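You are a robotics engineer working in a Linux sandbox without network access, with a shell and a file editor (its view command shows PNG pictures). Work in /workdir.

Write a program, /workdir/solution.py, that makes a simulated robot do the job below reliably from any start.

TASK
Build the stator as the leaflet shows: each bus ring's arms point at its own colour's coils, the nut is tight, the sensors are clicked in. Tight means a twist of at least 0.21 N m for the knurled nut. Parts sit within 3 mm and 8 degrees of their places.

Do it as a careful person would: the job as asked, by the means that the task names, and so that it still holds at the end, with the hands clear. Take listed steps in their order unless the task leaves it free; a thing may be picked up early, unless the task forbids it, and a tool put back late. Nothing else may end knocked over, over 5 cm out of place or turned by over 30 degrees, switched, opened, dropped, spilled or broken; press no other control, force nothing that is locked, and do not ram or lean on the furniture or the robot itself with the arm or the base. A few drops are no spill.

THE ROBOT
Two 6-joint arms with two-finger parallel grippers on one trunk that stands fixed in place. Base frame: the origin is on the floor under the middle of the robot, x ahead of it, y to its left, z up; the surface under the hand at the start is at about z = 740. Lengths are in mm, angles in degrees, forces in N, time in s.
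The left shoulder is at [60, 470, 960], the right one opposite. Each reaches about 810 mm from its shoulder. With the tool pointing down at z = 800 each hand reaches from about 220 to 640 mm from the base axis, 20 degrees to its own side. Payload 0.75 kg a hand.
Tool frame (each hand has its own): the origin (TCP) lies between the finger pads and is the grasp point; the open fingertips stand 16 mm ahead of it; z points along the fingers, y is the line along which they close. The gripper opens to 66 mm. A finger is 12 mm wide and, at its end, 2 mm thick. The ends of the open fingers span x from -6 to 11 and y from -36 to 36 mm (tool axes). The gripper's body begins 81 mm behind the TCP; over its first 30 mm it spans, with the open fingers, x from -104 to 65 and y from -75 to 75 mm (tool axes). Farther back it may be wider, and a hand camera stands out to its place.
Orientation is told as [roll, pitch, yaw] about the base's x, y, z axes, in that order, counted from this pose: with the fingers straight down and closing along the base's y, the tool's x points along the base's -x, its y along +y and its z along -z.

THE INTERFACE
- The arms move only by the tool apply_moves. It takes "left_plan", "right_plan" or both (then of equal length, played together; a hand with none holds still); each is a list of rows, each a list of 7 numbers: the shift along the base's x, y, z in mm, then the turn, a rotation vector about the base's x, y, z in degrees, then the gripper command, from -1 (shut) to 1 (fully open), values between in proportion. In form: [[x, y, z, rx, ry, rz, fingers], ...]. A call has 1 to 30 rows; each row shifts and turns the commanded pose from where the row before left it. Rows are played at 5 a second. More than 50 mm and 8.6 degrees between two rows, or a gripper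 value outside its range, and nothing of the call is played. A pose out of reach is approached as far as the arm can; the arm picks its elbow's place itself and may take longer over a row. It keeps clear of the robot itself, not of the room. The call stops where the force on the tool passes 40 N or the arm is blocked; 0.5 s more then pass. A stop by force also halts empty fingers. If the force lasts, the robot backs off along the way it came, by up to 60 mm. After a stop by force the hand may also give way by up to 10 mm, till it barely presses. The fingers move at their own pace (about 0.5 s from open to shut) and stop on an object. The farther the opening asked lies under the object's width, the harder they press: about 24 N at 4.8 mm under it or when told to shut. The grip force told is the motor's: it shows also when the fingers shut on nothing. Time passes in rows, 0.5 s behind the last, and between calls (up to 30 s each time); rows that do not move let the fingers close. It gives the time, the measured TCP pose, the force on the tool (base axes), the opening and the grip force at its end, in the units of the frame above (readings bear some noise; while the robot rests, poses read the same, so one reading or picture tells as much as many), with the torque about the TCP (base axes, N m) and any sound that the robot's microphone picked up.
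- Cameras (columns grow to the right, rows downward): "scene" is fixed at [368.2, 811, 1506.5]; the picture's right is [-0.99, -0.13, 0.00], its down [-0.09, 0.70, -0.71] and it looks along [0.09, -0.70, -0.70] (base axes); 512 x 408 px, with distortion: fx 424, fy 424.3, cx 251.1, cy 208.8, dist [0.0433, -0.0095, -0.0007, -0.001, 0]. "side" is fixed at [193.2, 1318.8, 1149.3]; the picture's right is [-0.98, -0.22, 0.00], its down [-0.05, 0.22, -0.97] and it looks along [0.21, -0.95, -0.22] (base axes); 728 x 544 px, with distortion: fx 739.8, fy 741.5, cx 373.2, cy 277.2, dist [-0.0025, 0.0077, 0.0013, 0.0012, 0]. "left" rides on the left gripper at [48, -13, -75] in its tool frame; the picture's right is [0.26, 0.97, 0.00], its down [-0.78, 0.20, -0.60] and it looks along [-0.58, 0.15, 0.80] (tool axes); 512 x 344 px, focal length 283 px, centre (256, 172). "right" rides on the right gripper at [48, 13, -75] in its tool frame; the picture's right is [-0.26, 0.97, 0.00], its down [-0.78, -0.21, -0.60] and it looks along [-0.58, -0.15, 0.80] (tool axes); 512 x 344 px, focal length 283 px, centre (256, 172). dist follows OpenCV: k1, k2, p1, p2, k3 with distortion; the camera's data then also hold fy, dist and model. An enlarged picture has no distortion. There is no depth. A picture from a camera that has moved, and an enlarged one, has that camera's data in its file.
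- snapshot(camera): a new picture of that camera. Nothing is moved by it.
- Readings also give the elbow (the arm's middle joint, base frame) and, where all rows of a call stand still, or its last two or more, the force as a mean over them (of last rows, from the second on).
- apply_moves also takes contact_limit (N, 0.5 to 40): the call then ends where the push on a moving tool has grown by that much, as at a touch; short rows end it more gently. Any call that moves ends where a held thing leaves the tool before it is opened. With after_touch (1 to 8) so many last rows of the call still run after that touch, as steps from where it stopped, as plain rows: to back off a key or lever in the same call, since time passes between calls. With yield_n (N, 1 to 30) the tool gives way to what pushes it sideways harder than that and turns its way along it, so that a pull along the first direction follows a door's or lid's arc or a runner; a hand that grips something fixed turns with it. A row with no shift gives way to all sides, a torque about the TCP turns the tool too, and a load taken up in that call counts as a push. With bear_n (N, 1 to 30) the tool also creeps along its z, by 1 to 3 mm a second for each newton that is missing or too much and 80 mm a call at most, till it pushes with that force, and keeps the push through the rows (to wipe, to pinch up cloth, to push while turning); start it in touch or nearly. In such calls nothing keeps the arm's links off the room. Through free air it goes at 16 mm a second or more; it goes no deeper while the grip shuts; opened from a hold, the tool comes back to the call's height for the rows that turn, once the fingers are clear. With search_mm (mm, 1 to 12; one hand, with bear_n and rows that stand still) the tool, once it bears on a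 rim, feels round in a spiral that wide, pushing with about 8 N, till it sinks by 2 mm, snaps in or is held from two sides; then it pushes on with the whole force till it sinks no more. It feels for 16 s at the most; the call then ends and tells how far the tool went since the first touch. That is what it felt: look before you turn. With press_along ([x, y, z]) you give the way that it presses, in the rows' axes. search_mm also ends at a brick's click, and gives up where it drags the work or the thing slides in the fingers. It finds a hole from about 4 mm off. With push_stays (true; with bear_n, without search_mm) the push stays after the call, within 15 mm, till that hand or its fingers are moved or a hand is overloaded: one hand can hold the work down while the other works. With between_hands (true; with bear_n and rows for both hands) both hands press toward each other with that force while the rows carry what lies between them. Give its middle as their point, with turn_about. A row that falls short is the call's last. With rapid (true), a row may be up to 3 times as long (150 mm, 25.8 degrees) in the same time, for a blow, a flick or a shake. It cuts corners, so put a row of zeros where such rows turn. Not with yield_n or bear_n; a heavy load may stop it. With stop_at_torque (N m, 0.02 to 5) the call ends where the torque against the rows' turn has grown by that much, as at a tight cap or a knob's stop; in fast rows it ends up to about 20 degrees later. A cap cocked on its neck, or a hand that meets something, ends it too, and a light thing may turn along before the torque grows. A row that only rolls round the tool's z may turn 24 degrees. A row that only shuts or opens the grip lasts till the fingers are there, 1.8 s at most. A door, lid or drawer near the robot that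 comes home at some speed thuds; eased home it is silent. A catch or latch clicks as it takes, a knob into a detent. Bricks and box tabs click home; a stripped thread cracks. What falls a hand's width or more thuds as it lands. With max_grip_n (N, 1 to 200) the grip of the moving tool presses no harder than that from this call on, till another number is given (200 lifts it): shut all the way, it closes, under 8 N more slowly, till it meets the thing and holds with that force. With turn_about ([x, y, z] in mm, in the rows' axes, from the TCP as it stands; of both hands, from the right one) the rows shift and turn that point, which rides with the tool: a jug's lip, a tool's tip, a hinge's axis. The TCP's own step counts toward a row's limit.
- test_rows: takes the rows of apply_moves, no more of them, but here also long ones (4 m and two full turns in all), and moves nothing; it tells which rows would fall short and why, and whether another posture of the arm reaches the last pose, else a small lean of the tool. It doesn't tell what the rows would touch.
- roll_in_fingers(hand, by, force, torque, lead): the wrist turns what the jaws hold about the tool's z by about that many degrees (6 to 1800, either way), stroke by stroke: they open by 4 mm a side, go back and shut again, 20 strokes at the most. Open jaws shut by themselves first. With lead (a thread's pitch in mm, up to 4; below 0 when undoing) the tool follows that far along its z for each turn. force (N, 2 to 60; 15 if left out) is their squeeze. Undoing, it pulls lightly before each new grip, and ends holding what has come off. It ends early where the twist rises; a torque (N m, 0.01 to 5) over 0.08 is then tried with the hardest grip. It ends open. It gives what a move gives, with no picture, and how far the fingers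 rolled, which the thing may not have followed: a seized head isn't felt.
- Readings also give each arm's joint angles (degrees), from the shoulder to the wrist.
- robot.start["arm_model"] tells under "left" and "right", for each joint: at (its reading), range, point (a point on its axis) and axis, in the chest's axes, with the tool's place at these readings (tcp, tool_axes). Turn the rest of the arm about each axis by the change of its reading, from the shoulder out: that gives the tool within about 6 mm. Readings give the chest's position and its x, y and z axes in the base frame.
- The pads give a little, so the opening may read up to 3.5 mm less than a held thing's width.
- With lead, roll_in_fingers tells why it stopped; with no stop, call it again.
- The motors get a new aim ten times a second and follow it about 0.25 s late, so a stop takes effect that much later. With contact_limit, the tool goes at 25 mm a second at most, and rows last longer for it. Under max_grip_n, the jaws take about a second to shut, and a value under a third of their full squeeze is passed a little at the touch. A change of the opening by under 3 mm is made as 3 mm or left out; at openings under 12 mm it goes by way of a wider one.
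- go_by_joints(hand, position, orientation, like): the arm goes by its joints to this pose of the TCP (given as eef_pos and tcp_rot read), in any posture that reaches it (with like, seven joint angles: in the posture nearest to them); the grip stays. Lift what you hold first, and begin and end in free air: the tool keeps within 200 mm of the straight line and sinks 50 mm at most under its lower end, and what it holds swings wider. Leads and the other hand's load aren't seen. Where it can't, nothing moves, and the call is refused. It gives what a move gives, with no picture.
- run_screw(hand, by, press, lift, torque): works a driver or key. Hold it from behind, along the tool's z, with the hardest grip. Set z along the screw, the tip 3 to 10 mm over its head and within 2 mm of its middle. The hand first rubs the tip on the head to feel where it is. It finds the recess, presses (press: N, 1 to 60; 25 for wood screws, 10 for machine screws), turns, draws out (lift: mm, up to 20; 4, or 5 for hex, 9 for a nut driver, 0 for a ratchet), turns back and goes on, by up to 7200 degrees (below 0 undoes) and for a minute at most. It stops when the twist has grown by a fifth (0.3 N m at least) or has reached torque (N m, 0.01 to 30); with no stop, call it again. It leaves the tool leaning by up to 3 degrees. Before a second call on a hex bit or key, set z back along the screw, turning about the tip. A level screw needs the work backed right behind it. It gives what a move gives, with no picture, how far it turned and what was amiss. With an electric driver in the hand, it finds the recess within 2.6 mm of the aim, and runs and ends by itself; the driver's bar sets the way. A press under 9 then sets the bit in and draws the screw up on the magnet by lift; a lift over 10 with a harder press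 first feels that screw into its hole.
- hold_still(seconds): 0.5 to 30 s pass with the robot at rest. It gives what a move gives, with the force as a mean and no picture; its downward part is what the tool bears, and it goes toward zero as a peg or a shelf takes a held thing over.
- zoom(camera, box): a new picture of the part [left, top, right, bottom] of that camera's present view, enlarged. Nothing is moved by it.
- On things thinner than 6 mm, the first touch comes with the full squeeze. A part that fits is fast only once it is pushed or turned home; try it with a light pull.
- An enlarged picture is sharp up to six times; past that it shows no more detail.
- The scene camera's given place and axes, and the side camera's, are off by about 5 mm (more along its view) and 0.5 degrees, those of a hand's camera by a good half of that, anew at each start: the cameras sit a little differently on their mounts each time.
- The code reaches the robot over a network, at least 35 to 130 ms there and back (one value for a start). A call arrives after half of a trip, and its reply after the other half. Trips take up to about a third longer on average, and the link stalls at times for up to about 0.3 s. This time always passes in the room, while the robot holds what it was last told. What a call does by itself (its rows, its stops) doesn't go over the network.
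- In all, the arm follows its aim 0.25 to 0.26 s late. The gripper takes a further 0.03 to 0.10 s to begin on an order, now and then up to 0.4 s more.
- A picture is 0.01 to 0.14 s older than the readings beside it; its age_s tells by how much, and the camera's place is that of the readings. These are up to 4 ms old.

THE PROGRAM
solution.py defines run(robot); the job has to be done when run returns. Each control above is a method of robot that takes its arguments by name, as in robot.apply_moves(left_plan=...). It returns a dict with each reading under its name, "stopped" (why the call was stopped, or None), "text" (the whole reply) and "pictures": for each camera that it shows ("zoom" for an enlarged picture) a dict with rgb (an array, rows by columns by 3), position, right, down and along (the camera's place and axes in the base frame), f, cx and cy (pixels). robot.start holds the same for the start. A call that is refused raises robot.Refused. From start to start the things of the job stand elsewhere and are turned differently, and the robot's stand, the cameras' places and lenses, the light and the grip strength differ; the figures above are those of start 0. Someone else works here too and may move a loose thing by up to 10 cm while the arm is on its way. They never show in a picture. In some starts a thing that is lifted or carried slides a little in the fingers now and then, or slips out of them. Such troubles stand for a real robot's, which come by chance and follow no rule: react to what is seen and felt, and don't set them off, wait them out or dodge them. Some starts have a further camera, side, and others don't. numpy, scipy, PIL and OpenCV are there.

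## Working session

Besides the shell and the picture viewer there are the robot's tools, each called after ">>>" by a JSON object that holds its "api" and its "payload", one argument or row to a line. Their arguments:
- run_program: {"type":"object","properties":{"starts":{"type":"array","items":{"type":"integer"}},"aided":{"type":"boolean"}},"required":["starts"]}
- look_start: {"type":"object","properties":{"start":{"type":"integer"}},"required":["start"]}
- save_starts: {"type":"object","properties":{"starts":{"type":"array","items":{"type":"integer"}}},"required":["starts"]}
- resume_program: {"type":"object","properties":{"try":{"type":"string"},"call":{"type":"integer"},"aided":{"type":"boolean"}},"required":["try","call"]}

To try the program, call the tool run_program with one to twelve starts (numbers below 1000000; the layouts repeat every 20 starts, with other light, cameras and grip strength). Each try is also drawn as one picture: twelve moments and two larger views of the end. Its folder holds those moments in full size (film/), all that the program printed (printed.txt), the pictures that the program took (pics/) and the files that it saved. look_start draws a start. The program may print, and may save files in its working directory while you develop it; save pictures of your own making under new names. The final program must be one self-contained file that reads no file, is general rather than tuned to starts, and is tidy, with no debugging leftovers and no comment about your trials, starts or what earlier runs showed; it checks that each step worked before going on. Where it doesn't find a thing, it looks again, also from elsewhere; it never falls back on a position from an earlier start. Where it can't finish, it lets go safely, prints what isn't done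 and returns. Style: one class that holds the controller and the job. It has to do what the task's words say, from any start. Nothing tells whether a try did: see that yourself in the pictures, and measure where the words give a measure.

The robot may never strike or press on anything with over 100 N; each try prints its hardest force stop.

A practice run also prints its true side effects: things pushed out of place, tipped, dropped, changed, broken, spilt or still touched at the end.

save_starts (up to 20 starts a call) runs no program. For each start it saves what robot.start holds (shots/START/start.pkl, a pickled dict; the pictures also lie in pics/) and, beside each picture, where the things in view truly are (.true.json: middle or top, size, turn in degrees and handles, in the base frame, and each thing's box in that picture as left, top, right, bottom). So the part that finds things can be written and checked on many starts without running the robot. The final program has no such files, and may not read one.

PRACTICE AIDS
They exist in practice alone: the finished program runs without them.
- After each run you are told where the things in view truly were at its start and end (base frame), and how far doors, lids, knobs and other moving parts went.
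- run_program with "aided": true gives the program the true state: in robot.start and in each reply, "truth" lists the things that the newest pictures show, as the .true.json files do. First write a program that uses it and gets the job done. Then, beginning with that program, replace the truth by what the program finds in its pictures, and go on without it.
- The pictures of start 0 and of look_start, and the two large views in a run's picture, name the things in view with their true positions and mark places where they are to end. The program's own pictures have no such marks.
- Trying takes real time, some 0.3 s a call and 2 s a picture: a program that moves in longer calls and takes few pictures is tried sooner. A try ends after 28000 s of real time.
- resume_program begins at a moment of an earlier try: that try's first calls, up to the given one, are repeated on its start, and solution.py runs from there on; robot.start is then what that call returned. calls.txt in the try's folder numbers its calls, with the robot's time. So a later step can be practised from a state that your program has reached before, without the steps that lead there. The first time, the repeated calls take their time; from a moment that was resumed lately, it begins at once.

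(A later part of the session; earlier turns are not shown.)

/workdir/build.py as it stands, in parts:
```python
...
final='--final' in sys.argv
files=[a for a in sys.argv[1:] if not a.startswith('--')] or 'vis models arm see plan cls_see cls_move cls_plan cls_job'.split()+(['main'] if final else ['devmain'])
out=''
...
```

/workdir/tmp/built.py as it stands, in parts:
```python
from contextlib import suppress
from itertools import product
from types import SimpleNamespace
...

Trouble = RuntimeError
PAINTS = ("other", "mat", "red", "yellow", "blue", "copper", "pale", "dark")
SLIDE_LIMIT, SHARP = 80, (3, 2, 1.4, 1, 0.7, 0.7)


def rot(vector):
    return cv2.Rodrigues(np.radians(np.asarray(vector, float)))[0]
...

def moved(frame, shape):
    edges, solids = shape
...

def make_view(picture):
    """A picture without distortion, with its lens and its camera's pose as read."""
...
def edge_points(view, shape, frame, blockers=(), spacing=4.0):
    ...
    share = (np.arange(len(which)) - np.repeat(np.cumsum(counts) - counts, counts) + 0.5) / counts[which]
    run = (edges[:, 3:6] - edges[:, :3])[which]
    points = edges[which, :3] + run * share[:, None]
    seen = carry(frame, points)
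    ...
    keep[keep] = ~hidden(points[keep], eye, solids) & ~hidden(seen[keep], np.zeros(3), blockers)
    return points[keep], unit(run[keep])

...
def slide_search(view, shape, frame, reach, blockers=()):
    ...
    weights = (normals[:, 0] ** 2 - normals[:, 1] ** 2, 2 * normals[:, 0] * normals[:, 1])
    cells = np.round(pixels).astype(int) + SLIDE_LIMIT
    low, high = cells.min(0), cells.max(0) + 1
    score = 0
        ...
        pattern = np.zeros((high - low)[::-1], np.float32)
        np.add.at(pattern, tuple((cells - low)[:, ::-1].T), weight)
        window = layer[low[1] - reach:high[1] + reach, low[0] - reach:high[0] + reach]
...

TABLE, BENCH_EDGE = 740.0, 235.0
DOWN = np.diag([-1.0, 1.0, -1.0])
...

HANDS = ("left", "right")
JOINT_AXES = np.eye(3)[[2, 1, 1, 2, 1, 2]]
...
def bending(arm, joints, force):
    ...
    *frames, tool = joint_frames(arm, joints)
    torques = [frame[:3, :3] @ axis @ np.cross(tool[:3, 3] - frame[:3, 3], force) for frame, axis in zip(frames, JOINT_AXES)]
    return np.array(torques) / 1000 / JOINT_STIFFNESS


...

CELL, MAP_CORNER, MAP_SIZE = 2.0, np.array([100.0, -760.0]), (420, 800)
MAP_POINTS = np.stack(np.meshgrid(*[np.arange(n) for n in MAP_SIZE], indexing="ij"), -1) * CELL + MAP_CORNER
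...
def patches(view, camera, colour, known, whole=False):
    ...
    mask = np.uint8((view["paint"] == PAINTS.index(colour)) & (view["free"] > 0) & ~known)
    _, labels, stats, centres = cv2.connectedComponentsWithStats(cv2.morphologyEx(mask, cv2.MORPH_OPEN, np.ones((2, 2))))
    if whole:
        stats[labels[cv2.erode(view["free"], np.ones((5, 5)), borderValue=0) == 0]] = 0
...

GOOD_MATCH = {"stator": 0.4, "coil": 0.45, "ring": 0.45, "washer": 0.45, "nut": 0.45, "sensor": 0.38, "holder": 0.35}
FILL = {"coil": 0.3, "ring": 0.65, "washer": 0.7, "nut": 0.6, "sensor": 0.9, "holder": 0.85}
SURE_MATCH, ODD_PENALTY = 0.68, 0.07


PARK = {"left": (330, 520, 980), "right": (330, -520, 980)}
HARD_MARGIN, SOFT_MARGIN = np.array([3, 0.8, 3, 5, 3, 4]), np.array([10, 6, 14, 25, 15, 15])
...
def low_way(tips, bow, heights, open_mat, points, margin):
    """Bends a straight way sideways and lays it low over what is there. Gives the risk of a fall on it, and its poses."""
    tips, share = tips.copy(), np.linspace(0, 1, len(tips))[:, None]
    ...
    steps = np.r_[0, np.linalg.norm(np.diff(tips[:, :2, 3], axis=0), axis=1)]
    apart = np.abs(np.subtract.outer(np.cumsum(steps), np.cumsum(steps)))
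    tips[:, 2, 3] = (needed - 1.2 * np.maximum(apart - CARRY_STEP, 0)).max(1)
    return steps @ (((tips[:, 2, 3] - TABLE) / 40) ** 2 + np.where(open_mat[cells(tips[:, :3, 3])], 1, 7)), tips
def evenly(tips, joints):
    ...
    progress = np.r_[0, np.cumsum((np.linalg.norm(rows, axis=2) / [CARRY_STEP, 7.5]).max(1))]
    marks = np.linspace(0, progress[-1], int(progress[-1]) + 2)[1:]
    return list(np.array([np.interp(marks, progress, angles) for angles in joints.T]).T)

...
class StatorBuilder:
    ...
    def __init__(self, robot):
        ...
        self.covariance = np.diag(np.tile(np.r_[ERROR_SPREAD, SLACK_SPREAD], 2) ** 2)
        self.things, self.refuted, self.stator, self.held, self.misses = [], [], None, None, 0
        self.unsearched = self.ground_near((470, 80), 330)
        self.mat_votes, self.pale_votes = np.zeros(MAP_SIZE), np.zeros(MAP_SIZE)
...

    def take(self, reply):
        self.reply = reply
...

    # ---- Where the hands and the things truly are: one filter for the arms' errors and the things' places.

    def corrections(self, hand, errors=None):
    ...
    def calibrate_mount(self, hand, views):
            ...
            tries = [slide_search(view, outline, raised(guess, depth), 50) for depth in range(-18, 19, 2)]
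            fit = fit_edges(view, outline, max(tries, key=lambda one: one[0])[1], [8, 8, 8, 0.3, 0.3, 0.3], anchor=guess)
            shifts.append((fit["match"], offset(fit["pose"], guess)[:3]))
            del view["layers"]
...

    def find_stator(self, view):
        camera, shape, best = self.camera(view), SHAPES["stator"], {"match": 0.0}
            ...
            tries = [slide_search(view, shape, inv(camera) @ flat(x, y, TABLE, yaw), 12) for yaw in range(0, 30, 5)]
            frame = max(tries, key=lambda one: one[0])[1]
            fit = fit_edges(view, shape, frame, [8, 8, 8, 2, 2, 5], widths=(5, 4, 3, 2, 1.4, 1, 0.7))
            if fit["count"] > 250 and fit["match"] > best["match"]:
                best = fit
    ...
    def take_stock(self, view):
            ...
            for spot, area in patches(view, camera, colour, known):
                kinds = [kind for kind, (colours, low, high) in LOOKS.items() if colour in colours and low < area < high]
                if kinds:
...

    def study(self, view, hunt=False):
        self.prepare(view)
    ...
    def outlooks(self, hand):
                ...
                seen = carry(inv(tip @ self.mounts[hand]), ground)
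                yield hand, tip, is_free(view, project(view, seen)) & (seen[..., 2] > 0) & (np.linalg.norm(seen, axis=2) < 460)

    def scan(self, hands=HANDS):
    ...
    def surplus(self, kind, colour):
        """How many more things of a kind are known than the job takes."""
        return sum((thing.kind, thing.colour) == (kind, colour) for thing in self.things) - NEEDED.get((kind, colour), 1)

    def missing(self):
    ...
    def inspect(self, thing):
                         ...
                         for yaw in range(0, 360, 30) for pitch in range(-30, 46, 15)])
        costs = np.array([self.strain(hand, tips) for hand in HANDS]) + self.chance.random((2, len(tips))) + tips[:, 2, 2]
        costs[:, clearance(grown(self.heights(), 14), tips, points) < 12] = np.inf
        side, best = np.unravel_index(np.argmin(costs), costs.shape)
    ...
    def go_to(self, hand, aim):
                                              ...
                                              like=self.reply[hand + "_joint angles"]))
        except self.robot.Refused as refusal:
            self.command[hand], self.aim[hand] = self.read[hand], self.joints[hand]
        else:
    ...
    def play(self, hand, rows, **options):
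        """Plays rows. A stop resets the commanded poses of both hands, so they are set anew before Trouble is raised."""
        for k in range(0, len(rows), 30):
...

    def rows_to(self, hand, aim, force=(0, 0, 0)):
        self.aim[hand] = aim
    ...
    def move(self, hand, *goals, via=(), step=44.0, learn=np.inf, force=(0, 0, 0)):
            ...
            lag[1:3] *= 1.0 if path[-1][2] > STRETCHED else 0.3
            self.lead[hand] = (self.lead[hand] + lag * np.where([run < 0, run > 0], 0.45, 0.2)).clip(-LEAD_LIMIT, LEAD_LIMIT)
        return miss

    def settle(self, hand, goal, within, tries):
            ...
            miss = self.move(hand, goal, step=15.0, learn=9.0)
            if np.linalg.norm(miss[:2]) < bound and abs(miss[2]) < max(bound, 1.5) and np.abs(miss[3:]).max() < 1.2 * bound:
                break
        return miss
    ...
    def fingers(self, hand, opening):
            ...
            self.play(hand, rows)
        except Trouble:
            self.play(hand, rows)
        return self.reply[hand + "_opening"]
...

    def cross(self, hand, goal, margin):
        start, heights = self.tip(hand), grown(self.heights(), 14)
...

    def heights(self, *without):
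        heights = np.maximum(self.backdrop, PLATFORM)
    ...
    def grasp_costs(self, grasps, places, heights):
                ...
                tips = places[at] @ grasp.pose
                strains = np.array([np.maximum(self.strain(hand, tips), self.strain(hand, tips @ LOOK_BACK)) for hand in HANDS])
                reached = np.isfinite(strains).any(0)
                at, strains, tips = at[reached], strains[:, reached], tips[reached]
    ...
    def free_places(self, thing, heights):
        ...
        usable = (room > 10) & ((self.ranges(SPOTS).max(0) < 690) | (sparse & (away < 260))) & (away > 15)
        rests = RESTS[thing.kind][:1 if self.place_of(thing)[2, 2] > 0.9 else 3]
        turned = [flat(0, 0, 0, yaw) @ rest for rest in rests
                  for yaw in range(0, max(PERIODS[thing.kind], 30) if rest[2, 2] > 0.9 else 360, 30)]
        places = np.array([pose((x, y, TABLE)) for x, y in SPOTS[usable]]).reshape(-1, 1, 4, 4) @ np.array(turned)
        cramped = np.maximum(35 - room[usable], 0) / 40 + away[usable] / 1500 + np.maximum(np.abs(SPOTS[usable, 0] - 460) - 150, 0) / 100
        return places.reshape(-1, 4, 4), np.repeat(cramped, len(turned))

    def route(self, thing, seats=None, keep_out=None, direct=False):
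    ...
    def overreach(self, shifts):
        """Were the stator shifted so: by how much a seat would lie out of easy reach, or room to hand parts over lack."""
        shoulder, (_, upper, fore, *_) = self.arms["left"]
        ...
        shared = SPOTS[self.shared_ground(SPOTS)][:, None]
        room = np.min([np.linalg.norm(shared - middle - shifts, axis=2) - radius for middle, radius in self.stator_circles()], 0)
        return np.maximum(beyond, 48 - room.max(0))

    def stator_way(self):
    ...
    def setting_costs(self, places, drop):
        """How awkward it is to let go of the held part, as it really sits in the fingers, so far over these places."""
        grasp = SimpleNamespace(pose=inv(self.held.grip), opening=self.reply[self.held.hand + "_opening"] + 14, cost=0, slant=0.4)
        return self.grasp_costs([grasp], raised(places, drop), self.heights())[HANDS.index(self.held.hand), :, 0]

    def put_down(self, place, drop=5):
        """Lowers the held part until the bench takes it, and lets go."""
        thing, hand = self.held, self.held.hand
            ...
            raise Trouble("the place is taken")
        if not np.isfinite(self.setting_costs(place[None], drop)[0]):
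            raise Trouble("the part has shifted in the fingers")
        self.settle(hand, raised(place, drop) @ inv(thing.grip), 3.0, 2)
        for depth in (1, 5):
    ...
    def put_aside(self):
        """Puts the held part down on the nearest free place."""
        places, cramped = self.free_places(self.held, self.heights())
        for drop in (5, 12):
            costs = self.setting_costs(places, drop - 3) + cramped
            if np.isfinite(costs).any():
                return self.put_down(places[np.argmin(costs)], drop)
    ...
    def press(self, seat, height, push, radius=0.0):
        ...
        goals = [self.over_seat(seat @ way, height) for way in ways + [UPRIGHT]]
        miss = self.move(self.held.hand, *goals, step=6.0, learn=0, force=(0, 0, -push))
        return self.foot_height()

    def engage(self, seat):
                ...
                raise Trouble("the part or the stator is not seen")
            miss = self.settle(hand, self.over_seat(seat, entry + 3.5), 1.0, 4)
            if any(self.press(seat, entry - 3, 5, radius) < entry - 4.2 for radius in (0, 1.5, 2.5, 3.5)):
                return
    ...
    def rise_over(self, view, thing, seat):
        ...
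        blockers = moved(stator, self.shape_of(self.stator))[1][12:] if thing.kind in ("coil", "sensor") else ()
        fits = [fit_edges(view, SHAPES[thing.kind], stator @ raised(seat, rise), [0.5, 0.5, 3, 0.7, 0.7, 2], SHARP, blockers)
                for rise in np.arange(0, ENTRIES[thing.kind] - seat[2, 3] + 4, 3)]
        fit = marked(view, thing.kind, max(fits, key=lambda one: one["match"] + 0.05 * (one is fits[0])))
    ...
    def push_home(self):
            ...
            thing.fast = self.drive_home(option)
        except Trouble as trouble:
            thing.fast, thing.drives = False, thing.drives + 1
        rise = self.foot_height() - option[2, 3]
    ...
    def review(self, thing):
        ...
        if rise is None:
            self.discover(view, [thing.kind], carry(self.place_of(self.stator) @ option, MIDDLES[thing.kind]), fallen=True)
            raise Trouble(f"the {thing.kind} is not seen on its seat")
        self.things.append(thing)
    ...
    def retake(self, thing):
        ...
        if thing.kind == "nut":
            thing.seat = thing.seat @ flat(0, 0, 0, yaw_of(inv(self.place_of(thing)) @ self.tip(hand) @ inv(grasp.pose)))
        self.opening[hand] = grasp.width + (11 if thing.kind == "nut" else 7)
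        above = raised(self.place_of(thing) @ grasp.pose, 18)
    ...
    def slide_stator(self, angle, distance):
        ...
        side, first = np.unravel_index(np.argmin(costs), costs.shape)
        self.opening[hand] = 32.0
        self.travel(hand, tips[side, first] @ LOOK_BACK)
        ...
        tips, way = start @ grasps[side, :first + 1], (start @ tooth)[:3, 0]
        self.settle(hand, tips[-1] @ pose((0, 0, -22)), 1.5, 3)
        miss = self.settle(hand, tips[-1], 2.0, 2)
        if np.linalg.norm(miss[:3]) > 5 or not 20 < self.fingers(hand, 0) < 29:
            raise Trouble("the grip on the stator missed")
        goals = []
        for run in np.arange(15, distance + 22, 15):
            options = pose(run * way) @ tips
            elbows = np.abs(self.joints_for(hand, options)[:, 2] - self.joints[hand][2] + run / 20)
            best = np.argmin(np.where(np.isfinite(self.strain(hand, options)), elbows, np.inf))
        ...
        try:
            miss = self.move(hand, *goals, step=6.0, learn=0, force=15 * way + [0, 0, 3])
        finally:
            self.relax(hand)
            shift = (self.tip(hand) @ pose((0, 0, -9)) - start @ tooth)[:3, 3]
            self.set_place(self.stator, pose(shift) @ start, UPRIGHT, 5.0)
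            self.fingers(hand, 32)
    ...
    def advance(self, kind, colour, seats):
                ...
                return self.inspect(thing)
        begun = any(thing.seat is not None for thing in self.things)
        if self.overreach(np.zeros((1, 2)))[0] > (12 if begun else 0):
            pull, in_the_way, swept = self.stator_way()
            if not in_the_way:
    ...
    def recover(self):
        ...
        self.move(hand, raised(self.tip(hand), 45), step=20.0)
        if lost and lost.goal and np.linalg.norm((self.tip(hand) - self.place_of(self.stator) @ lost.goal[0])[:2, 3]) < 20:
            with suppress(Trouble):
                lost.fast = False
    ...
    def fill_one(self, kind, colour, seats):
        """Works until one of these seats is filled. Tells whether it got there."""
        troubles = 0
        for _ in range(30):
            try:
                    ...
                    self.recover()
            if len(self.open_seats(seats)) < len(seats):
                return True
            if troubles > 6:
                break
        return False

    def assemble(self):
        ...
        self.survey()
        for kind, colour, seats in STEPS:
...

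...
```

```bash
cd /workdir/tmp && cat > e47.py <<'E'
from ed import *
# --- fixes
sub('cls_plan','''        rests = RESTS[thing.kind][:1 if self.place_of(thing)[2, 2] > 0.9 else 3]
''','''        rests = RESTS[thing.kind][:1 if self.place_of(thing)[2, 2] > 0.9 and thing is not self.held else 3]
''')
sub('cls_job','''        """Puts the held part down on the nearest free place."""
''','''        """Puts the held part down on the nearest free place, upright if it can."""
''')
sub('cls_job','''self.setting_costs(places, drop - 3) + cramped
''','''self.setting_costs(places, drop - 3) + cramped + 3 * (places[:, 2, 2] < 0.9)
''')
sub('cls_job','''        begun = any(thing.seat is not None for thing in self.things)
        if self.overreach(np.zeros((1, 2)))[0] > (12 if begun else 0):
''','''        begun = any(thing.seat is not None for thing in self.things)
        if self.overreach(np.zeros((1, 2)))[0] > (12 if begun else min(4 * self.pulls, 8)):
''')
sub('cls_job','''        finally:
            self.relax(hand)
''','''        finally:
            self.pulls += 1
            self.relax(hand)
''')
sub('cls_see','''        self.things, self.refuted, self.stator, self.held, self.misses = [], [], None, None, 0
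''','''        self.things, self.stator, self.held = [], None, None
        self.refuted, self.misses, self.pulls = [], 0, 0
''')
sub('devmain','B.sounds, B.refuted, B.chance, B.misses = "", [], np.random.default_rng(0), 0','B.sounds, B.refuted, B.chance, B.misses, B.pulls = "", [], np.random.default_rng(0), 0, 0')
sub('cls_job','self.opening[hand] = 32.0','self.opening[hand] = 33.5')
sub('cls_job','''        miss = self.settle(hand, tips[-1], 2.0, 2)
''','''        self.move(hand, tips[-1] @ pose((0, 0, -12)), step=5.0, learn=0)
        miss = self.settle(hand, tips[-1], 2.0, 2)
''')
# --- log-only variables
sub('devmain','''        elif what == "move":
''','''        elif what == "move":
            self.miss = a[1]
''')
sub('cls_job','''        miss = self.move(self.held.hand, *goals, step=6.0, learn=0, force=(0, 0, -push))
        self.note("press", height, push, radius, self.foot_height() - height, miss,''','''        self.move(self.held.hand, *goals, step=6.0, learn=0, force=(0, 0, -push))
        self.note("press", height, push, radius, self.foot_height() - height, self.miss,''')
sub('cls_job','''            miss = self.settle(hand, self.over_seat(seat, entry + 3.5), 1.0, 4)
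            self.note("aligned", thing, miss)''','''            self.settle(hand, self.over_seat(seat, entry + 3.5), 1.0, 4)
            self.note("aligned", thing, self.miss)''')
sub('cls_job','''            miss = self.move(hand, *goals, step=6.0, learn=0, force=15 * way + [0, 0, 3])
            self.note("drag", len(goals), miss,''','''            self.move(hand, *goals, step=6.0, learn=0, force=15 * way + [0, 0, 3])
            self.note("drag", len(goals), self.miss,''')
sub('cls_job','''        except Trouble as trouble:
            self.note("stopped", trouble)''','''        except Trouble:
            self.note("stopped", sys.exc_info()[1])''')
sub('cls_move','''        except self.robot.Refused as refusal:
            self.note("refused", refusal)''','''        except self.robot.Refused:
            self.note("refused", sys.exc_info()[1])''')
sub('cls_job','''                self.note("trouble", trouble)  # log
                troubles += 1
''','''                self.note("trouble", trouble)  # log
                troubles.append(trouble)
''')
sub('cls_job','''        """Works until one of these seats is filled. Tells whether it got there."""
        troubles = 0
''','''        """Works until one of these seats is filled, getting over the troubles on the way."""
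        troubles = []
''')
sub('cls_job','''            if len(self.open_seats(seats)) < len(seats):
                return True
            if troubles > 6:
                break
        return False

    def assemble(self):
        """Goes through the leaflet's steps, as far as they can be done."""
        self.survey()
        for kind, colour, seats in STEPS:
            while self.open_seats(seats):
                if not self.fill_one(kind, colour, self.open_seats(seats)):
                    return
''','''            if len(self.open_seats(seats)) < len(seats):
                return
            if len(troubles) > 8:
                raise troubles[-1]
        raise Trouble(f"the {kind} does not get to its seat")

    def assemble(self):
        """Goes through the leaflet's steps in their order."""
        self.survey()
        for kind, colour, seats in STEPS:
            while self.open_seats(seats):
                self.fill_one(kind, colour, self.open_seats(seats))
''')
between('cls_job','    def build(self):',None,'''    def build(self):
        """Does the job as far as it can be done, and tells what is left."""
        try:
            self.assemble()
        except Trouble as trouble:
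            print(f"Stopped: {trouble}.")
        self.withdraw()
        undone = [f"{len(self.open_seats(seats))} x {colour + ' ' if colour else ''}{kind}"
                  for kind, colour, seats in STEPS if self.open_seats(seats)]
        print("Not fitted: " + ", ".join(undone) if undone else "The stator is built.")
''')
sub('devmain','import pickle, time, traceback','import pickle, sys, time, traceback')
# --- shadowing
sub('plan','''    apart = np.abs(np.subtract.outer(np.cumsum(steps), np.cumsum(steps)))
    tips[:, 2, 3] = (needed - 1.2 * np.maximum(apart - CARRY_STEP, 0)).max(1)''','''    between = np.abs(np.subtract.outer(np.cumsum(steps), np.cumsum(steps)))
    tips[:, 2, 3] = (needed - 1.2 * np.maximum(between - CARRY_STEP, 0)).max(1)''')
sub('plan','''    marks = np.linspace(0, progress[-1], int(progress[-1]) + 2)[1:]
    return list(np.array([np.interp(marks,''','''    stops = np.linspace(0, progress[-1], int(progress[-1]) + 2)[1:]
    return list(np.array([np.interp(stops,''')
sub('vis','''    cells = np.round(pixels).astype(int) + SLIDE_LIMIT
    low, high = cells.min(0), cells.max(0) + 1''','''    padded = np.round(pixels).astype(int) + SLIDE_LIMIT
    low, high = padded.min(0), padded.max(0) + 1''')
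sub('vis','tuple((cells - low)','tuple((padded - low)')
# --- long lines
sub('arm','''    torques = [frame[:3, :3] @ axis @ np.cross(tool[:3, 3] - frame[:3, 3], force) for frame, axis in zip(frames, JOINT_AXES)]
''','''    torques = [frame[:3, :3] @ axis @ np.cross(tool[:3, 3] - frame[:3, 3], force)
               for frame, axis in zip(frames, JOINT_AXES)]
''')
sub('see','''    _, labels, stats, centres = cv2.connectedComponentsWithStats(cv2.morphologyEx(mask, cv2.MORPH_OPEN, np.ones((2, 2))))
''','''    mask = cv2.morphologyEx(mask, cv2.MORPH_OPEN, np.ones((2, 2)))
    _, labels, stats, centres = cv2.connectedComponentsWithStats(mask)
''')
sub('plan','''Bends a straight way sideways and lays it low over what is there. Gives the risk of a fall on it, and its poses.''','''Bends a straight way sideways and lays it low over what is there. Gives the harm of a fall, and the poses.''')
sub('cls_see','''            fit = fit_edges(view, outline, max(tries, key=lambda one: one[0])[1], [8, 8, 8, 0.3, 0.3, 0.3], anchor=guess)
''','''            frame = max(tries, key=lambda one: one[0])[1]
            fit = fit_edges(view, outline, frame, [8, 8, 8, 0.3, 0.3, 0.3], anchor=guess)
''')
sub('cls_see','''[kind for kind, (colours, low, high) in LOOKS.items() if colour in colours and low < area < high]''','''[kind for kind, (shades, low, high) in LOOKS.items() if colour in shades and low < area < high]''')
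sub('cls_see','''                yield hand, tip, is_free(view, project(view, seen)) & (seen[..., 2] > 0) & (np.linalg.norm(seen, axis=2) < 460)
''','''                near = (seen[..., 2] > 0) & (np.linalg.norm(seen, axis=2) < 460)
                yield hand, tip, is_free(view, project(view, seen)) & near
''')
sub('cls_see','''        return sum((thing.kind, thing.colour) == (kind, colour) for thing in self.things) - NEEDED.get((kind, colour), 1)
''','''        known = sum((thing.kind, thing.colour) == (kind, colour) for thing in self.things)
        return known - NEEDED.get((kind, colour), 1)
''')
sub('cls_see','''        costs = np.array([self.strain(hand, tips) for hand in HANDS]) + self.chance.random((2, len(tips))) + tips[:, 2, 2]
''','''        costs = self.chance.random((2, len(tips))) + [self.strain(hand, tips) for hand in HANDS] + tips[:, 2, 2]
''')
sub('cls_move','''Plays rows. A stop resets the commanded poses of both hands, so they are set anew before Trouble is raised.''','''Plays rows. A stop resets both hands' commanded poses, so they are set anew before Trouble is raised.''')
sub('cls_move','''            self.lead[hand] = (self.lead[hand] + lag * np.where([run < 0, run > 0], 0.45, 0.2)).clip(-LEAD_LIMIT, LEAD_LIMIT)
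''','''            gains = np.where([run < 0, run > 0], 0.45, 0.2)
            self.lead[hand] = (self.lead[hand] + gains * lag).clip(-LEAD_LIMIT, LEAD_LIMIT)
''')
sub('cls_move','''            if np.linalg.norm(miss[:2]) < bound and abs(miss[2]) < max(bound, 1.5) and np.abs(miss[3:]).max() < 1.2 * bound:
''','''            if max(np.linalg.norm(miss[:2]), np.abs(miss[3:]).max() / 1.2) < bound and abs(miss[2]) < max(bound, 1.5):
''')
sub('cls_plan','''                strains = np.array([np.maximum(self.strain(hand, tips), self.strain(hand, tips @ LOOK_BACK)) for hand in HANDS])
''','''                strains = np.array([self.strain(hand, np.array([tips, tips @ LOOK_BACK])).max(0) for hand in HANDS])
''')
sub('cls_plan','''        cramped = np.maximum(35 - room[usable], 0) / 40 + away[usable] / 1500 + np.maximum(np.abs(SPOTS[usable, 0] - 460) - 150, 0) / 100
        return places.reshape(-1, 4, 4), np.repeat(cramped, len(turned))
''','''        cramped = (35 - room).clip(0) / 40 + away / 1500 + (np.abs(SPOTS[..., 0] - 460) - 150).clip(0) / 100
        return places.reshape(-1, 4, 4), np.repeat(cramped[usable], len(turned))
''')
sub('cls_plan','''Were the stator shifted so: by how much a seat would lie out of easy reach, or room to hand parts over lack.''','''For each shift of the stator: how far a seat lies out of easy reach, or the hands lack room to share.''')
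sub('cls_plan','''        room = np.min([np.linalg.norm(shared - middle - shifts, axis=2) - radius for middle, radius in self.stator_circles()], 0)
''','''        room = np.min([np.linalg.norm(shared - middle - shifts, axis=2) - radius
                       for middle, radius in self.stator_circles()], 0)
''')
sub('cls_job','''        grasp = SimpleNamespace(pose=inv(self.held.grip), opening=self.reply[self.held.hand + "_opening"] + 14, cost=0, slant=0.4)
        return self.grasp_costs([grasp], raised(places, drop), self.heights())[HANDS.index(self.held.hand), :, 0]
''','''        hand = self.held.hand
        grasp = SimpleNamespace(pose=inv(self.held.grip), opening=self.reply[hand + "_opening"] + 14, cost=0, slant=0.4)
        return self.grasp_costs([grasp], raised(places, drop), self.heights())[HANDS.index(hand), :, 0]
''')
sub('cls_job','''        fits = [fit_edges(view, SHAPES[thing.kind], stator @ raised(seat, rise), [0.5, 0.5, 3, 0.7, 0.7, 2], SHARP, blockers)
''','''        spread = [0.5, 0.5, 3, 0.7, 0.7, 2]
        fits = [fit_edges(view, SHAPES[thing.kind], stator @ raised(seat, rise), spread, SHARP, blockers)
''')
sub('cls_job','''            self.discover(view, [thing.kind], carry(self.place_of(self.stator) @ option, MIDDLES[thing.kind]), fallen=True)
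''','''            middle = carry(self.place_of(self.stator) @ option, MIDDLES[thing.kind])
            self.discover(view, [thing.kind], middle, fallen=True)
''')
sub('cls_job','''            thing.seat = thing.seat @ flat(0, 0, 0, yaw_of(inv(self.place_of(thing)) @ self.tip(hand) @ inv(grasp.pose)))
''','''            turn = yaw_of(inv(self.place_of(thing)) @ self.tip(hand) @ inv(grasp.pose))
            thing.seat = thing.seat @ flat(0, 0, 0, turn)
''')
sub('cls_job','''        if lost and lost.goal and np.linalg.norm((self.tip(hand) - self.place_of(self.stator) @ lost.goal[0])[:2, 3]) < 20:
''','''        seat = self.place_of(self.stator) @ lost.goal[0] if lost and lost.goal else None
        if seat is not None and np.linalg.norm((self.tip(hand) - seat)[:2, 3]) < 20:
''')
# --- headings
sub('vis','''from contextlib import suppress
''','''"""Builds the axial stator in the leaflet's order: coils, bus rings, washer, nut, sensors.

The hand cameras find the parts by fitting their shapes to the edges in a picture. One filter learns the parts' places
and the arms' errors together. The left hand fits every part; the right hand passes on those that lie on its side.
Lengths are in mm, angles in degrees, forces in N.
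"""
from contextlib import suppress
''')
sub('vis','''Trouble = RuntimeError
PAINTS = ("other", "mat", "red", "yellow", "blue", "copper", "pale", "dark")
SLIDE_LIMIT, SHARP = 80, (3, 2, 1.4, 1, 0.7, 0.7)


def rot(''','''Trouble = RuntimeError


# ---- Poses and shapes

def rot(''')
sub('vis','''def make_view(picture):''','''# ---- Pictures

PAINTS = ("other", "mat", "red", "yellow", "blue", "copper", "pale", "dark")
SLIDE_LIMIT, SHARP = 80, (3, 2, 1.4, 1, 0.7, 0.7)


def make_view(picture):''')
sub('models','''TABLE, BENCH_EDGE''','''# ---- The parts and the fingers

TABLE, BENCH_EDGE''')
sub('arm','''HANDS = ("left"''','''# ---- The arms

HANDS = ("left"''')
sub('see','''CELL, MAP_CORNER''','''# ---- The bench from above, and how parts look on it

GOOD_MATCH = {"stator": 0.4, "coil": 0.45, "ring": 0.45, "washer": 0.45, "nut": 0.45, "sensor": 0.38, "holder": 0.35}
FILL = {"coil": 0.3, "ring": 0.65, "washer": 0.7, "nut": 0.6, "sensor": 0.9, "holder": 0.85}
SURE_MATCH, ODD_PENALTY = 0.68, 0.07
CELL, MAP_CORNER''')
s=open('/workdir/dev/see.py').read(); open('/workdir/dev/see.py','w').write(s[:s.rindex('\n\nGOOD_MATCH')])
sub('plan','''PARK = {''','''# ---- The leaflet's steps, the grasps, and the ways between

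PARK = {''')
sub('cls_see','''    # ---- Where the hands and the things truly are: one filter for the arms' errors and the things' places.
''','''    # ---- Where the hands and the things truly are
''')
E
python3 e47.py && cd .. && python3 build.py --final --tmp && awk 'length>120 {print FNR": "$0}' tmp/built.py; cat > tmp/lint.py <<'E'
import ast,sys,collections,builtins
src=open('/workdir/tmp/built.py').read(); T=ast.parse(src)
loads=collections.Counter(); 
for n in ast.walk(T):
    if isinstance(n,ast.Name) and isinstance(n.ctx,ast.Load): loads[n.id]+=1
    if isinstance(n,ast.Attribute) and isinstance(n.ctx,ast.Load): loads['.'+n.attr]+=1
top=set()
for n in T.body:
    if isinstance(n,(ast.FunctionDef,ast.ClassDef)): top.add(n.name)
    elif isinstance(n,ast.Assign):
        for t in n.targets:
            top|={m.id for m in ast.walk(t) if isinstance(m,ast.Name)}
    elif isinstance(n,(ast.Import,ast.ImportFrom)): top|={a.asname or a.name for a in n.names}
print('unused top',[t for t in top if not loads[t]])
C=[n for n in T.body if isinstance(n,ast.ClassDef)][0]
print('unused methods',[m.name for m in C.body if isinstance(m,ast.FunctionDef) and not loads['.'+m.name]])
print('attrs never read',{n.attr for n in ast.walk(T) if isinstance(n,ast.Attribute) and isinstance(n.ctx,ast.Store) and not loads['.'+n.attr]})
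for f in ast.walk(T):
    if isinstance(f,ast.FunctionDef):
        st={n.id for n in ast.walk(f) if isinstance(n,ast.Name) and isinstance(n.ctx,ast.Store)}|{a.arg for a in ast.walk(f) if isinstance(a,ast.arg)}|{h.name for h in ast.walk(f) if isinstance(h,ast.ExceptHandler) and h.name}
        ld={n.id for n in ast.walk(f) if isinstance(n,ast.Name) and isinstance(n.ctx,ast.Load)}
        if st-ld-{'_','self'}: print('unused local',f.name,st-ld-{'_','self'})
        if st&top: print('shadow',f.name,st&top)
        if ld-st-top-set(dir(builtins)): print('UNDEFINED',f.name,ld-st-top-set(dir(builtins)))
print('no docstring',[f.name for f in ast.walk(T) if isinstance(f,ast.FunctionDef) and not ast.get_docstring(f) and f.end_lineno-f.lineno>4])
E
python3 tmp/lint.py; python3 -c "
import sys; sys.path.insert(0,'tmp'); import built"
```

```text
unused top []
unused methods ['__init__']
attrs never read set()
shadow edge_points {'run'}
unused local chart {'votes'}
shadow follow {'run'}
shadow move {'run'}
shadow slide_stator {'run'}
no docstring ['moved', '__init__', 'take', 'place_of', 'add_thing', 'find_stator', 'check_stator', 'study', 'rows_to', 'cross', 'heights']
```

```bash
cd /workdir/tmp && cat > e48.py <<'E'
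from ed import *
import re
sub('cls_job','''        self.settle(hand, tips[-1] @ pose((0, 0, -22)), 1.5, 3)
        self.move(hand, tips[-1] @ pose((0, 0, -12)), step=5.0, learn=0)
        miss = self.settle(hand, tips[-1], 2.0, 2)
        self.note("tooth", tilts[first], side, miss, self.joints[hand])  # log
        if np.linalg.norm(miss[:3]) > 5 or not 20 < self.fingers(hand, 0) < 29:
''','''        self.settle(hand, tips[-1] @ pose((0, 0, -23)), 1.5, 3)
        for back in (15, 8, 0):
            if np.linalg.norm(self.settle(hand, tips[-1] @ pose((0, 0, -back)), 2.0, 2)[:3]) > 5:
                raise Trouble("the fingers did not get round the tooth")
        self.note("tooth", tilts[first], side, self.miss, self.joints[hand])  # log
        if not 20 < self.fingers(hand, 0) < 29:
''')
sub('cls_job','''        for run in np.arange(15, distance + 22, 15):
            options = pose(run * way) @ tips
            elbows = np.abs(self.joints_for(hand, options)[:, 2] - self.joints[hand][2] + run / 20)''','''        for drawn in np.arange(15, distance + 22, 15):
            options = pose(drawn * way) @ tips
            elbows = np.abs(self.joints_for(hand, options)[:, 2] - self.joints[hand][2] + drawn / 20)''')
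sub('vis','''    run = (edges[:, 3:6] - edges[:, :3])[which]
    points = edges[which, :3] + run * share[:, None]''','''    along = (edges[:, 3:6] - edges[:, :3])[which]
    points = edges[which, :3] + along * share[:, None]''')
sub('vis','unit(run[keep])','unit(along[keep])')
s=open('/workdir/dev/cls_move.py').read(); s=re.sub(r'\brun\b','last',s); open('/workdir/dev/cls_move.py','w').write(s)
def doc(f,head,text):
    s=open(f'/workdir/dev/{f}.py').read(); assert s.count(head+'\n')==1,(f,head)
    ind=' '*(len(head)-len(head.lstrip())+4)
    open(f'/workdir/dev/{f}.py','w').write(s.replace(head+'\n',head+'\n'+ind+'"""'+text+'"""\n'))
doc('vis','def moved(frame, shape):','A shape taken to a pose.')
doc('cls_see','    def take(self, reply):','Takes in the readings of a reply.')
doc('cls_see','    def find_stator(self, view):','Seeks the round back iron anywhere in a view, and tells its turn by the pale sensor tab.')
doc('cls_see','    def study(self, view, hunt=False):','Learns all that a view has to tell.')
doc('cls_move','    def rows_to(self, hand, aim, force=(0, 0, 0)):','The rows that take the commanded pose on to these aims of the joints.')
doc('cls_move','    def cross(self, hand, goal, margin):','Goes to a pose over the things between; a held part takes the way on which a fall would do least harm.')
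doc('cls_plan','    def heights(self, *without):','A map of how high everything stands over the bench.')
E
python3 e48.py && cd .. && python3 build.py --final --tmp && awk 'length>120 {print FNR": "$0}' tmp/built.py; python3 tmp/lint.py; grep -n "last" dev/cls_move.py; python3 build.py --resume=032_start94:734
```

```text
unused top ['run']
unused methods ['__init__']
attrs never read set()
unused local chart {'votes'}
no docstring ['__init__', 'place_of', 'add_thing', 'check_stator']
64:        """Plays a path of joint angles, leading each joint against sag and friction. Gives each joint's last step."""
65:        reached, last, rows = self.joints[hand], np.zeros(6), []
69:            last, reached = np.where(moving, change, last), np.where(moving, joints, reached)
72:        return last
81:        last = self.follow(hand, path[1:], force)
83:        self.note("move", hand, miss, self.aim[hand] - self.joints[hand], last, self.leads(hand, path[-1]), learn, len(path) - 1)  # log
85:            lag = (path[-1] - self.joints[hand]).clip(-1, 1) * (last != 0) * (np.abs(last) < 2.5)
87:            gains = np.where([last < 0, last > 0], 0.45, 0.2)
104:        """Turns the last joint alone to an angle."""
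```

>>> {"api": "resume_program", "payload": {
  "try": "032_start94",
  "call": 734
}}

```text
start 94: the program ran to its end; ended at 1470 s after 142 calls; force stops 1, the hardest at 40 N; side effects: none; picture: runs/034_start94/film.png
truly, at the start (base frame, mm): stator back iron middle [557.0, 52.0, 789.0], turned -95.0 degrees; red coil middle [477.0, 203.0, 752.0], turned -74.0 degrees; red coil middle [556.0, -103.0, 752.0], turned 106.0 degrees; yellow coil middle [324.0, 113.0, 752.0], turned -122.0 degrees; yellow coil middle [396.0, -179.0, 752.0], turned 178.0 degrees; blue coil middle [478.0, 380.0, 752.0], turned -86.0 degrees; blue coil middle [412.0, -277.0, 752.0], turned 95.0 degrees; red coil middle [297.0, 287.0, 752.0], turned 86.0 degrees; red coil middle [501.0, -199.0, 752.0], turned 78.0 degrees; yellow coil middle [419.0, 282.0, 752.0], turned 95.0 degrees; yellow coil middle [364.0, -4.0, 752.0], turned 72.0 degrees; blue coil middle [409.0, 439.0, 752.0], turned -1.0 degrees; blue coil middle [484.0, -128.0, 752.0], turned 133.0 degrees; red bus ring middle [635.0, 286.0, 744.0], turned -97.0 degrees; yellow bus ring middle [627.0, 421.0, 744.0], turned -13.0 degrees; blue bus ring middle [568.0, 210.0, 744.0], turned -87.0 degrees
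truly, at the end (base frame, mm): stator back iron middle [432.0, 188.0, 789.0], turned -86.0 degrees; red coil middle [390.0, 169.0, 766.0], turned 109.0 degrees; red coil middle [513.0, 178.0, 766.0], turned -101.0 degrees; yellow coil middle [492.0, 237.0, 766.0], turned -41.0 degrees; yellow coil middle [462.0, 252.0, 766.0], turned -11.0 degrees; blue coil middle [470.0, 130.0, 766.0], turned -161.0 degrees; blue coil middle [403.0, 231.0, 766.0], turned 49.0 degrees; red coil middle [388.0, 202.0, 766.0], turned 79.0 degrees; red coil middle [510.0, 211.0, 766.0], turned -71.0 degrees; yellow coil middle [409.0, 142.0, 766.0], turned 139.0 degrees; yellow coil middle [438.0, 128.0, 766.0], turned 169.0 degrees; blue coil middle [499.0, 148.0, 766.0], turned -131.0 degrees; blue coil middle [430.0, 249.0, 766.0], turned 20.0 degrees; red bus ring middle [450.0, 190.0, 787.0], turned -88.0 degrees; yellow bus ring middle [450.0, 190.0, 796.0], turned 151.0 degrees; blue bus ring middle [450.0, 190.0, 805.0], turned 30.0 degrees
1233.6   TROUBLE the part has shifted in the fingers
1241.5   TROUBLE the part has shifted in the fingers
1287.2   TROUBLE the part has shifted in the fingers
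The stator is built.
END seated 20 pics 127 cpu 44
```

```bash
cd /workdir && cat runs/034_start94/out.txt | cut -c1-200 | head -70
```

```text
1229.2 call 734
1233.6     grip 107 sensor#22 0.89 72 [  0.3   0.    1.   -0.5 -12.1   0.7]
1233.6     sight 107 stator#0 0.57 276 [-1.2  1.7  1.4  0.   0.5  0.2] 21
1233.6   view 107 right tip [410.1  -0.3 771.6] seen 2 missing []
1233.6   TROUBLE the part has shifted in the fingers
1235.2 call 737
1241.5     grip 108 sensor#22 0.74 72 [-0.2 -0.2 -0.7  0.2  8.3 -0.4]
1241.5   view 108 right tip [447.6 -18.4 791.4] seen 1 missing []
1241.5   TROUBLE the part has shifted in the fingers
1243.1 call 740
1249.9     grip 109 sensor#22 0.88 71 [-0.  -0.1  0.5 -0.9 -8.   0.4]
1249.9   view 109 right tip [452.  -21.3 770.3] seen 2 missing []
1252.8     down sensor#22 1 [-0.2 -1.   1.2 -0.  -0.2 -0.3]
1255.8 call 747
1255.8 HOP sensor#22 [477. -21. 745.] left cost 2.00 grasp 52 15.8 29.8 tilt 30 -> (array([440.,  20., 740.]), 'up 1.0')
1275.2     sight 110 sensor#22 0.67 106 [ 2.3  2.3 -2.5 -1.2 -0.8 -0.8] 13
1275.2   view 110 left tip [428.7 -19.8 782.5] seen 1 missing []
1275.2     discover 110 [463. -25.] sensor dark 0.66
1280.3     shut left sensor#22 15.8 15.0 [-2.1  1.8 -0.6 -0.3  0.3  0.3]
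1287.2     grip 111 sensor#22 0.73 64 [-0.9 -0.1  1.2 -0.5  1.6  1.1]
1287.2     sight 111 stator#0 0.60 664 [ 1.2  0.3 -0.5  0.3 -0.2  0.1] 4
1287.2   view 111 left tip [443.2  19.9 788.7] seen 2 missing []
1287.2   TROUBLE the part has shifted in the fingers
1288.8 call 760
1290.4     grip 112 sensor#22 0.72 64 [ 0.1  0.1 -0.1 -0.   0.5  0.7]
1290.4     sight 112 stator#0 0.64 495 [ 0.2  0.3 -0.2  0.3  0.1 -0.2] 7
1290.4   view 112 left tip [464.6  21.7 789.5] seen 2 missing []
1293.0     down sensor#22 1 [ 1.2 -0.1  0.4  0.2 -0.1 -0.1]
1296.0 call 767
1296.0 HOP sensor#22 [461.  20. 740.] left cost 1.06 grasp 4 15.8 29.8 tilt 10 -> (array([460.,  40., 740.]), 'up 1.0')
1300.5   view 113 left tip [454.5  21.5 807.3] seen 2 missing []
1304.1     shut left sensor#22 15.8 15.0 [-0.4 -1.2 -0.2 -0.  -0.2 -0.2]
1306.4     grip 114 sensor#22 0.88 69 [-0.1  0.2  0.7  0.6 -2.1  1.1]
1306.4     sight 114 stator#0 0.54 962 [ 0.2  0.1  0.7 -0.  -0.1 -0.1] 2
1306.4   view 114 left tip [462.4  43.2 781.8] seen 2 missing []
1309.2     down sensor#22 1 [-0.  -0.3  1.2  0.  -0.   0.2]
1312.2 call 780
1312.2 HOP sensor#22 [460.  40. 740.] left cost 0.00 grasp 16 15.8 29.8 tilt 0 -> ('seat', array([112., -40.,  13.]))
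1318.4     sight 115 stator#0 0.51 712 [-0.1 -0.6  0.1  0.   0.3 -0.2] 9
1318.4   view 115 left tip [458.5  40.8 807.4] seen 2 missing []
1324.5     shut left sensor#22 15.8 15.0 [-0.7 -0.5 -0.1  0.  -0.2 -0.1]
1331.4     grip 116 sensor#22 0.85 63 [-0.9 -0.6  0.1 -1.   1.3  0.5]
1331.4     sight 116 stator#0 0.64 1024 [ 0.2 -0.4  0.2 -0.3 -0.2  0.1] 7
1331.4   view 116 left tip [338.1 215.9 798.5] seen 2 missing []
1332.8     aligned sensor#22 [-0.6  0.1 -1.1 -0.1  0.1 -0.1]
1333.8     press 21.0 5 0 -1.9 [ 0.2  0.3 -1.9  0.1  0.1  0.6] [2.6, -2.7, 4.1]
1334.8   EXTRA {'heard': 'snap'}
1334.8     press 10.8 3 0.0 3.0 [ 0.5 -0.1  3.  -0.  -0.1  0.4] [-0.3, 0.4, 15.0]
1337.9   view 117 left tip [337.3 214.  811.2] seen 1 missing [('sensor', None)]
1337.9     seated 117 sensor#22 0.86 63 [ 0.   0.   0.5 -0.3 -0.1 -0.7] 0.74
1337.9 call 798
1337.9 HOP sensor#20 [ 484. -340.  745.] right cost 2.18 grasp 52 15.8 29.8 tilt 30 -> (array([340., -40., 740.]), 'up 1.0')
1354.8     sight 118 sensor#20 0.63 93 [ 0.3  0.5 -0.3 -0.7 -1.8  0.1] 12
1354.8   view 118 right tip [ 473.9 -388.3  783.7] seen 1 missing []
1354.8     discover 118 [ 481. -356.] sensor dark 0.61
1359.3     shut right sensor#20 15.8 15.0 [-0.1  0.5  0.8 -0.3  0.1  0.1]
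1367.9     grip 119 sensor#20 0.76 72 [ 0.5 -0.9 -1.9 -1.3  3.4  0.2]
1367.9   view 119 right tip [338.1 -40.8 788.9] seen 2 missing []
1370.5     down sensor#20 1 [-0.3 -0.1  0.5 -0.5  0.6 -0.1]
1373.5 call 815
1373.5 HOP sensor#20 [340. -40. 740.] left cost 0.00 grasp 16 15.8 29.8 tilt 0 -> ('seat', array([112.,   0.,  13.]))
1383.5   view 120 left tip [337.4 -36.8 809.1] seen 1 missing []
1389.3     shut left sensor#20 15.8 15.0 [ 1.4 -0.4  1.7  0.   0.1 -0. ]
1393.2     grip 121 sensor#20 0.85 56 [-0.4 -0.1 -0.  -0.2  0.9 -0.7]
1393.2     sight 121 stator#0 0.62 817 [ 0.4 -0.2  0.4 -0.4 -0.1  0.1] 10
1393.2   view 121 left tip [338.2 175.9 798.4] seen 2 missing []
1394.6     aligned sensor#20 [-0.2  0.2  0.2 -0.1  0.1 -0.1]
1395.7     press 21.0 5 0 -1.4 [-0.2  0.5 -1.4  0.1 -0.  -0. ] [3.5, -4.0, 5.9]
1396.9     press 10.8 3 0.0 3.3 [ 0.3  0.2  3.3  0.1  0.  -0. ] [-1.7, 2.5, 16.6]
1397.9   EXTRA {'heard': 'snap'}
```

```bash
cd /workdir/tmp && cat > e49.py <<'E'
from ed import *
sub('cls_job','''        if not np.isfinite(self.setting_costs(place[None], drop)[0]):
            raise Trouble("the part has shifted in the fingers")
''','''        hinge = place[:3, :3].T @ self.tip(hand)[:3, 1]
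        leans = place @ np.array([pose(turn=angle * hinge) for angle in (0, -4, 4, -8, 8)])
        possible = np.isfinite(self.setting_costs(leans, drop))
        if not possible.any():
            raise Trouble("the part has shifted in the fingers")
        place = leans[np.argmax(possible)]
''')
sub('cls_job','''"""Lowers the held part until the bench takes it, and lets go."""''','''"""Lowers the held part, leaning a little if the hand needs that, until the bench takes it, and lets go."""''')
E
python3 e49.py && cd .. && python3 build.py --final --tmp && awk 'length>120 {print FNR": "$0}' tmp/built.py; python3 tmp/lint.py; python3 build.py; cp -r dev tmp/dev_035
```

```text
unused top ['run']
unused methods ['__init__']
attrs never read set()
unused local chart {'votes'}
no docstring ['__init__', 'place_of', 'add_thing', 'check_stator']
```

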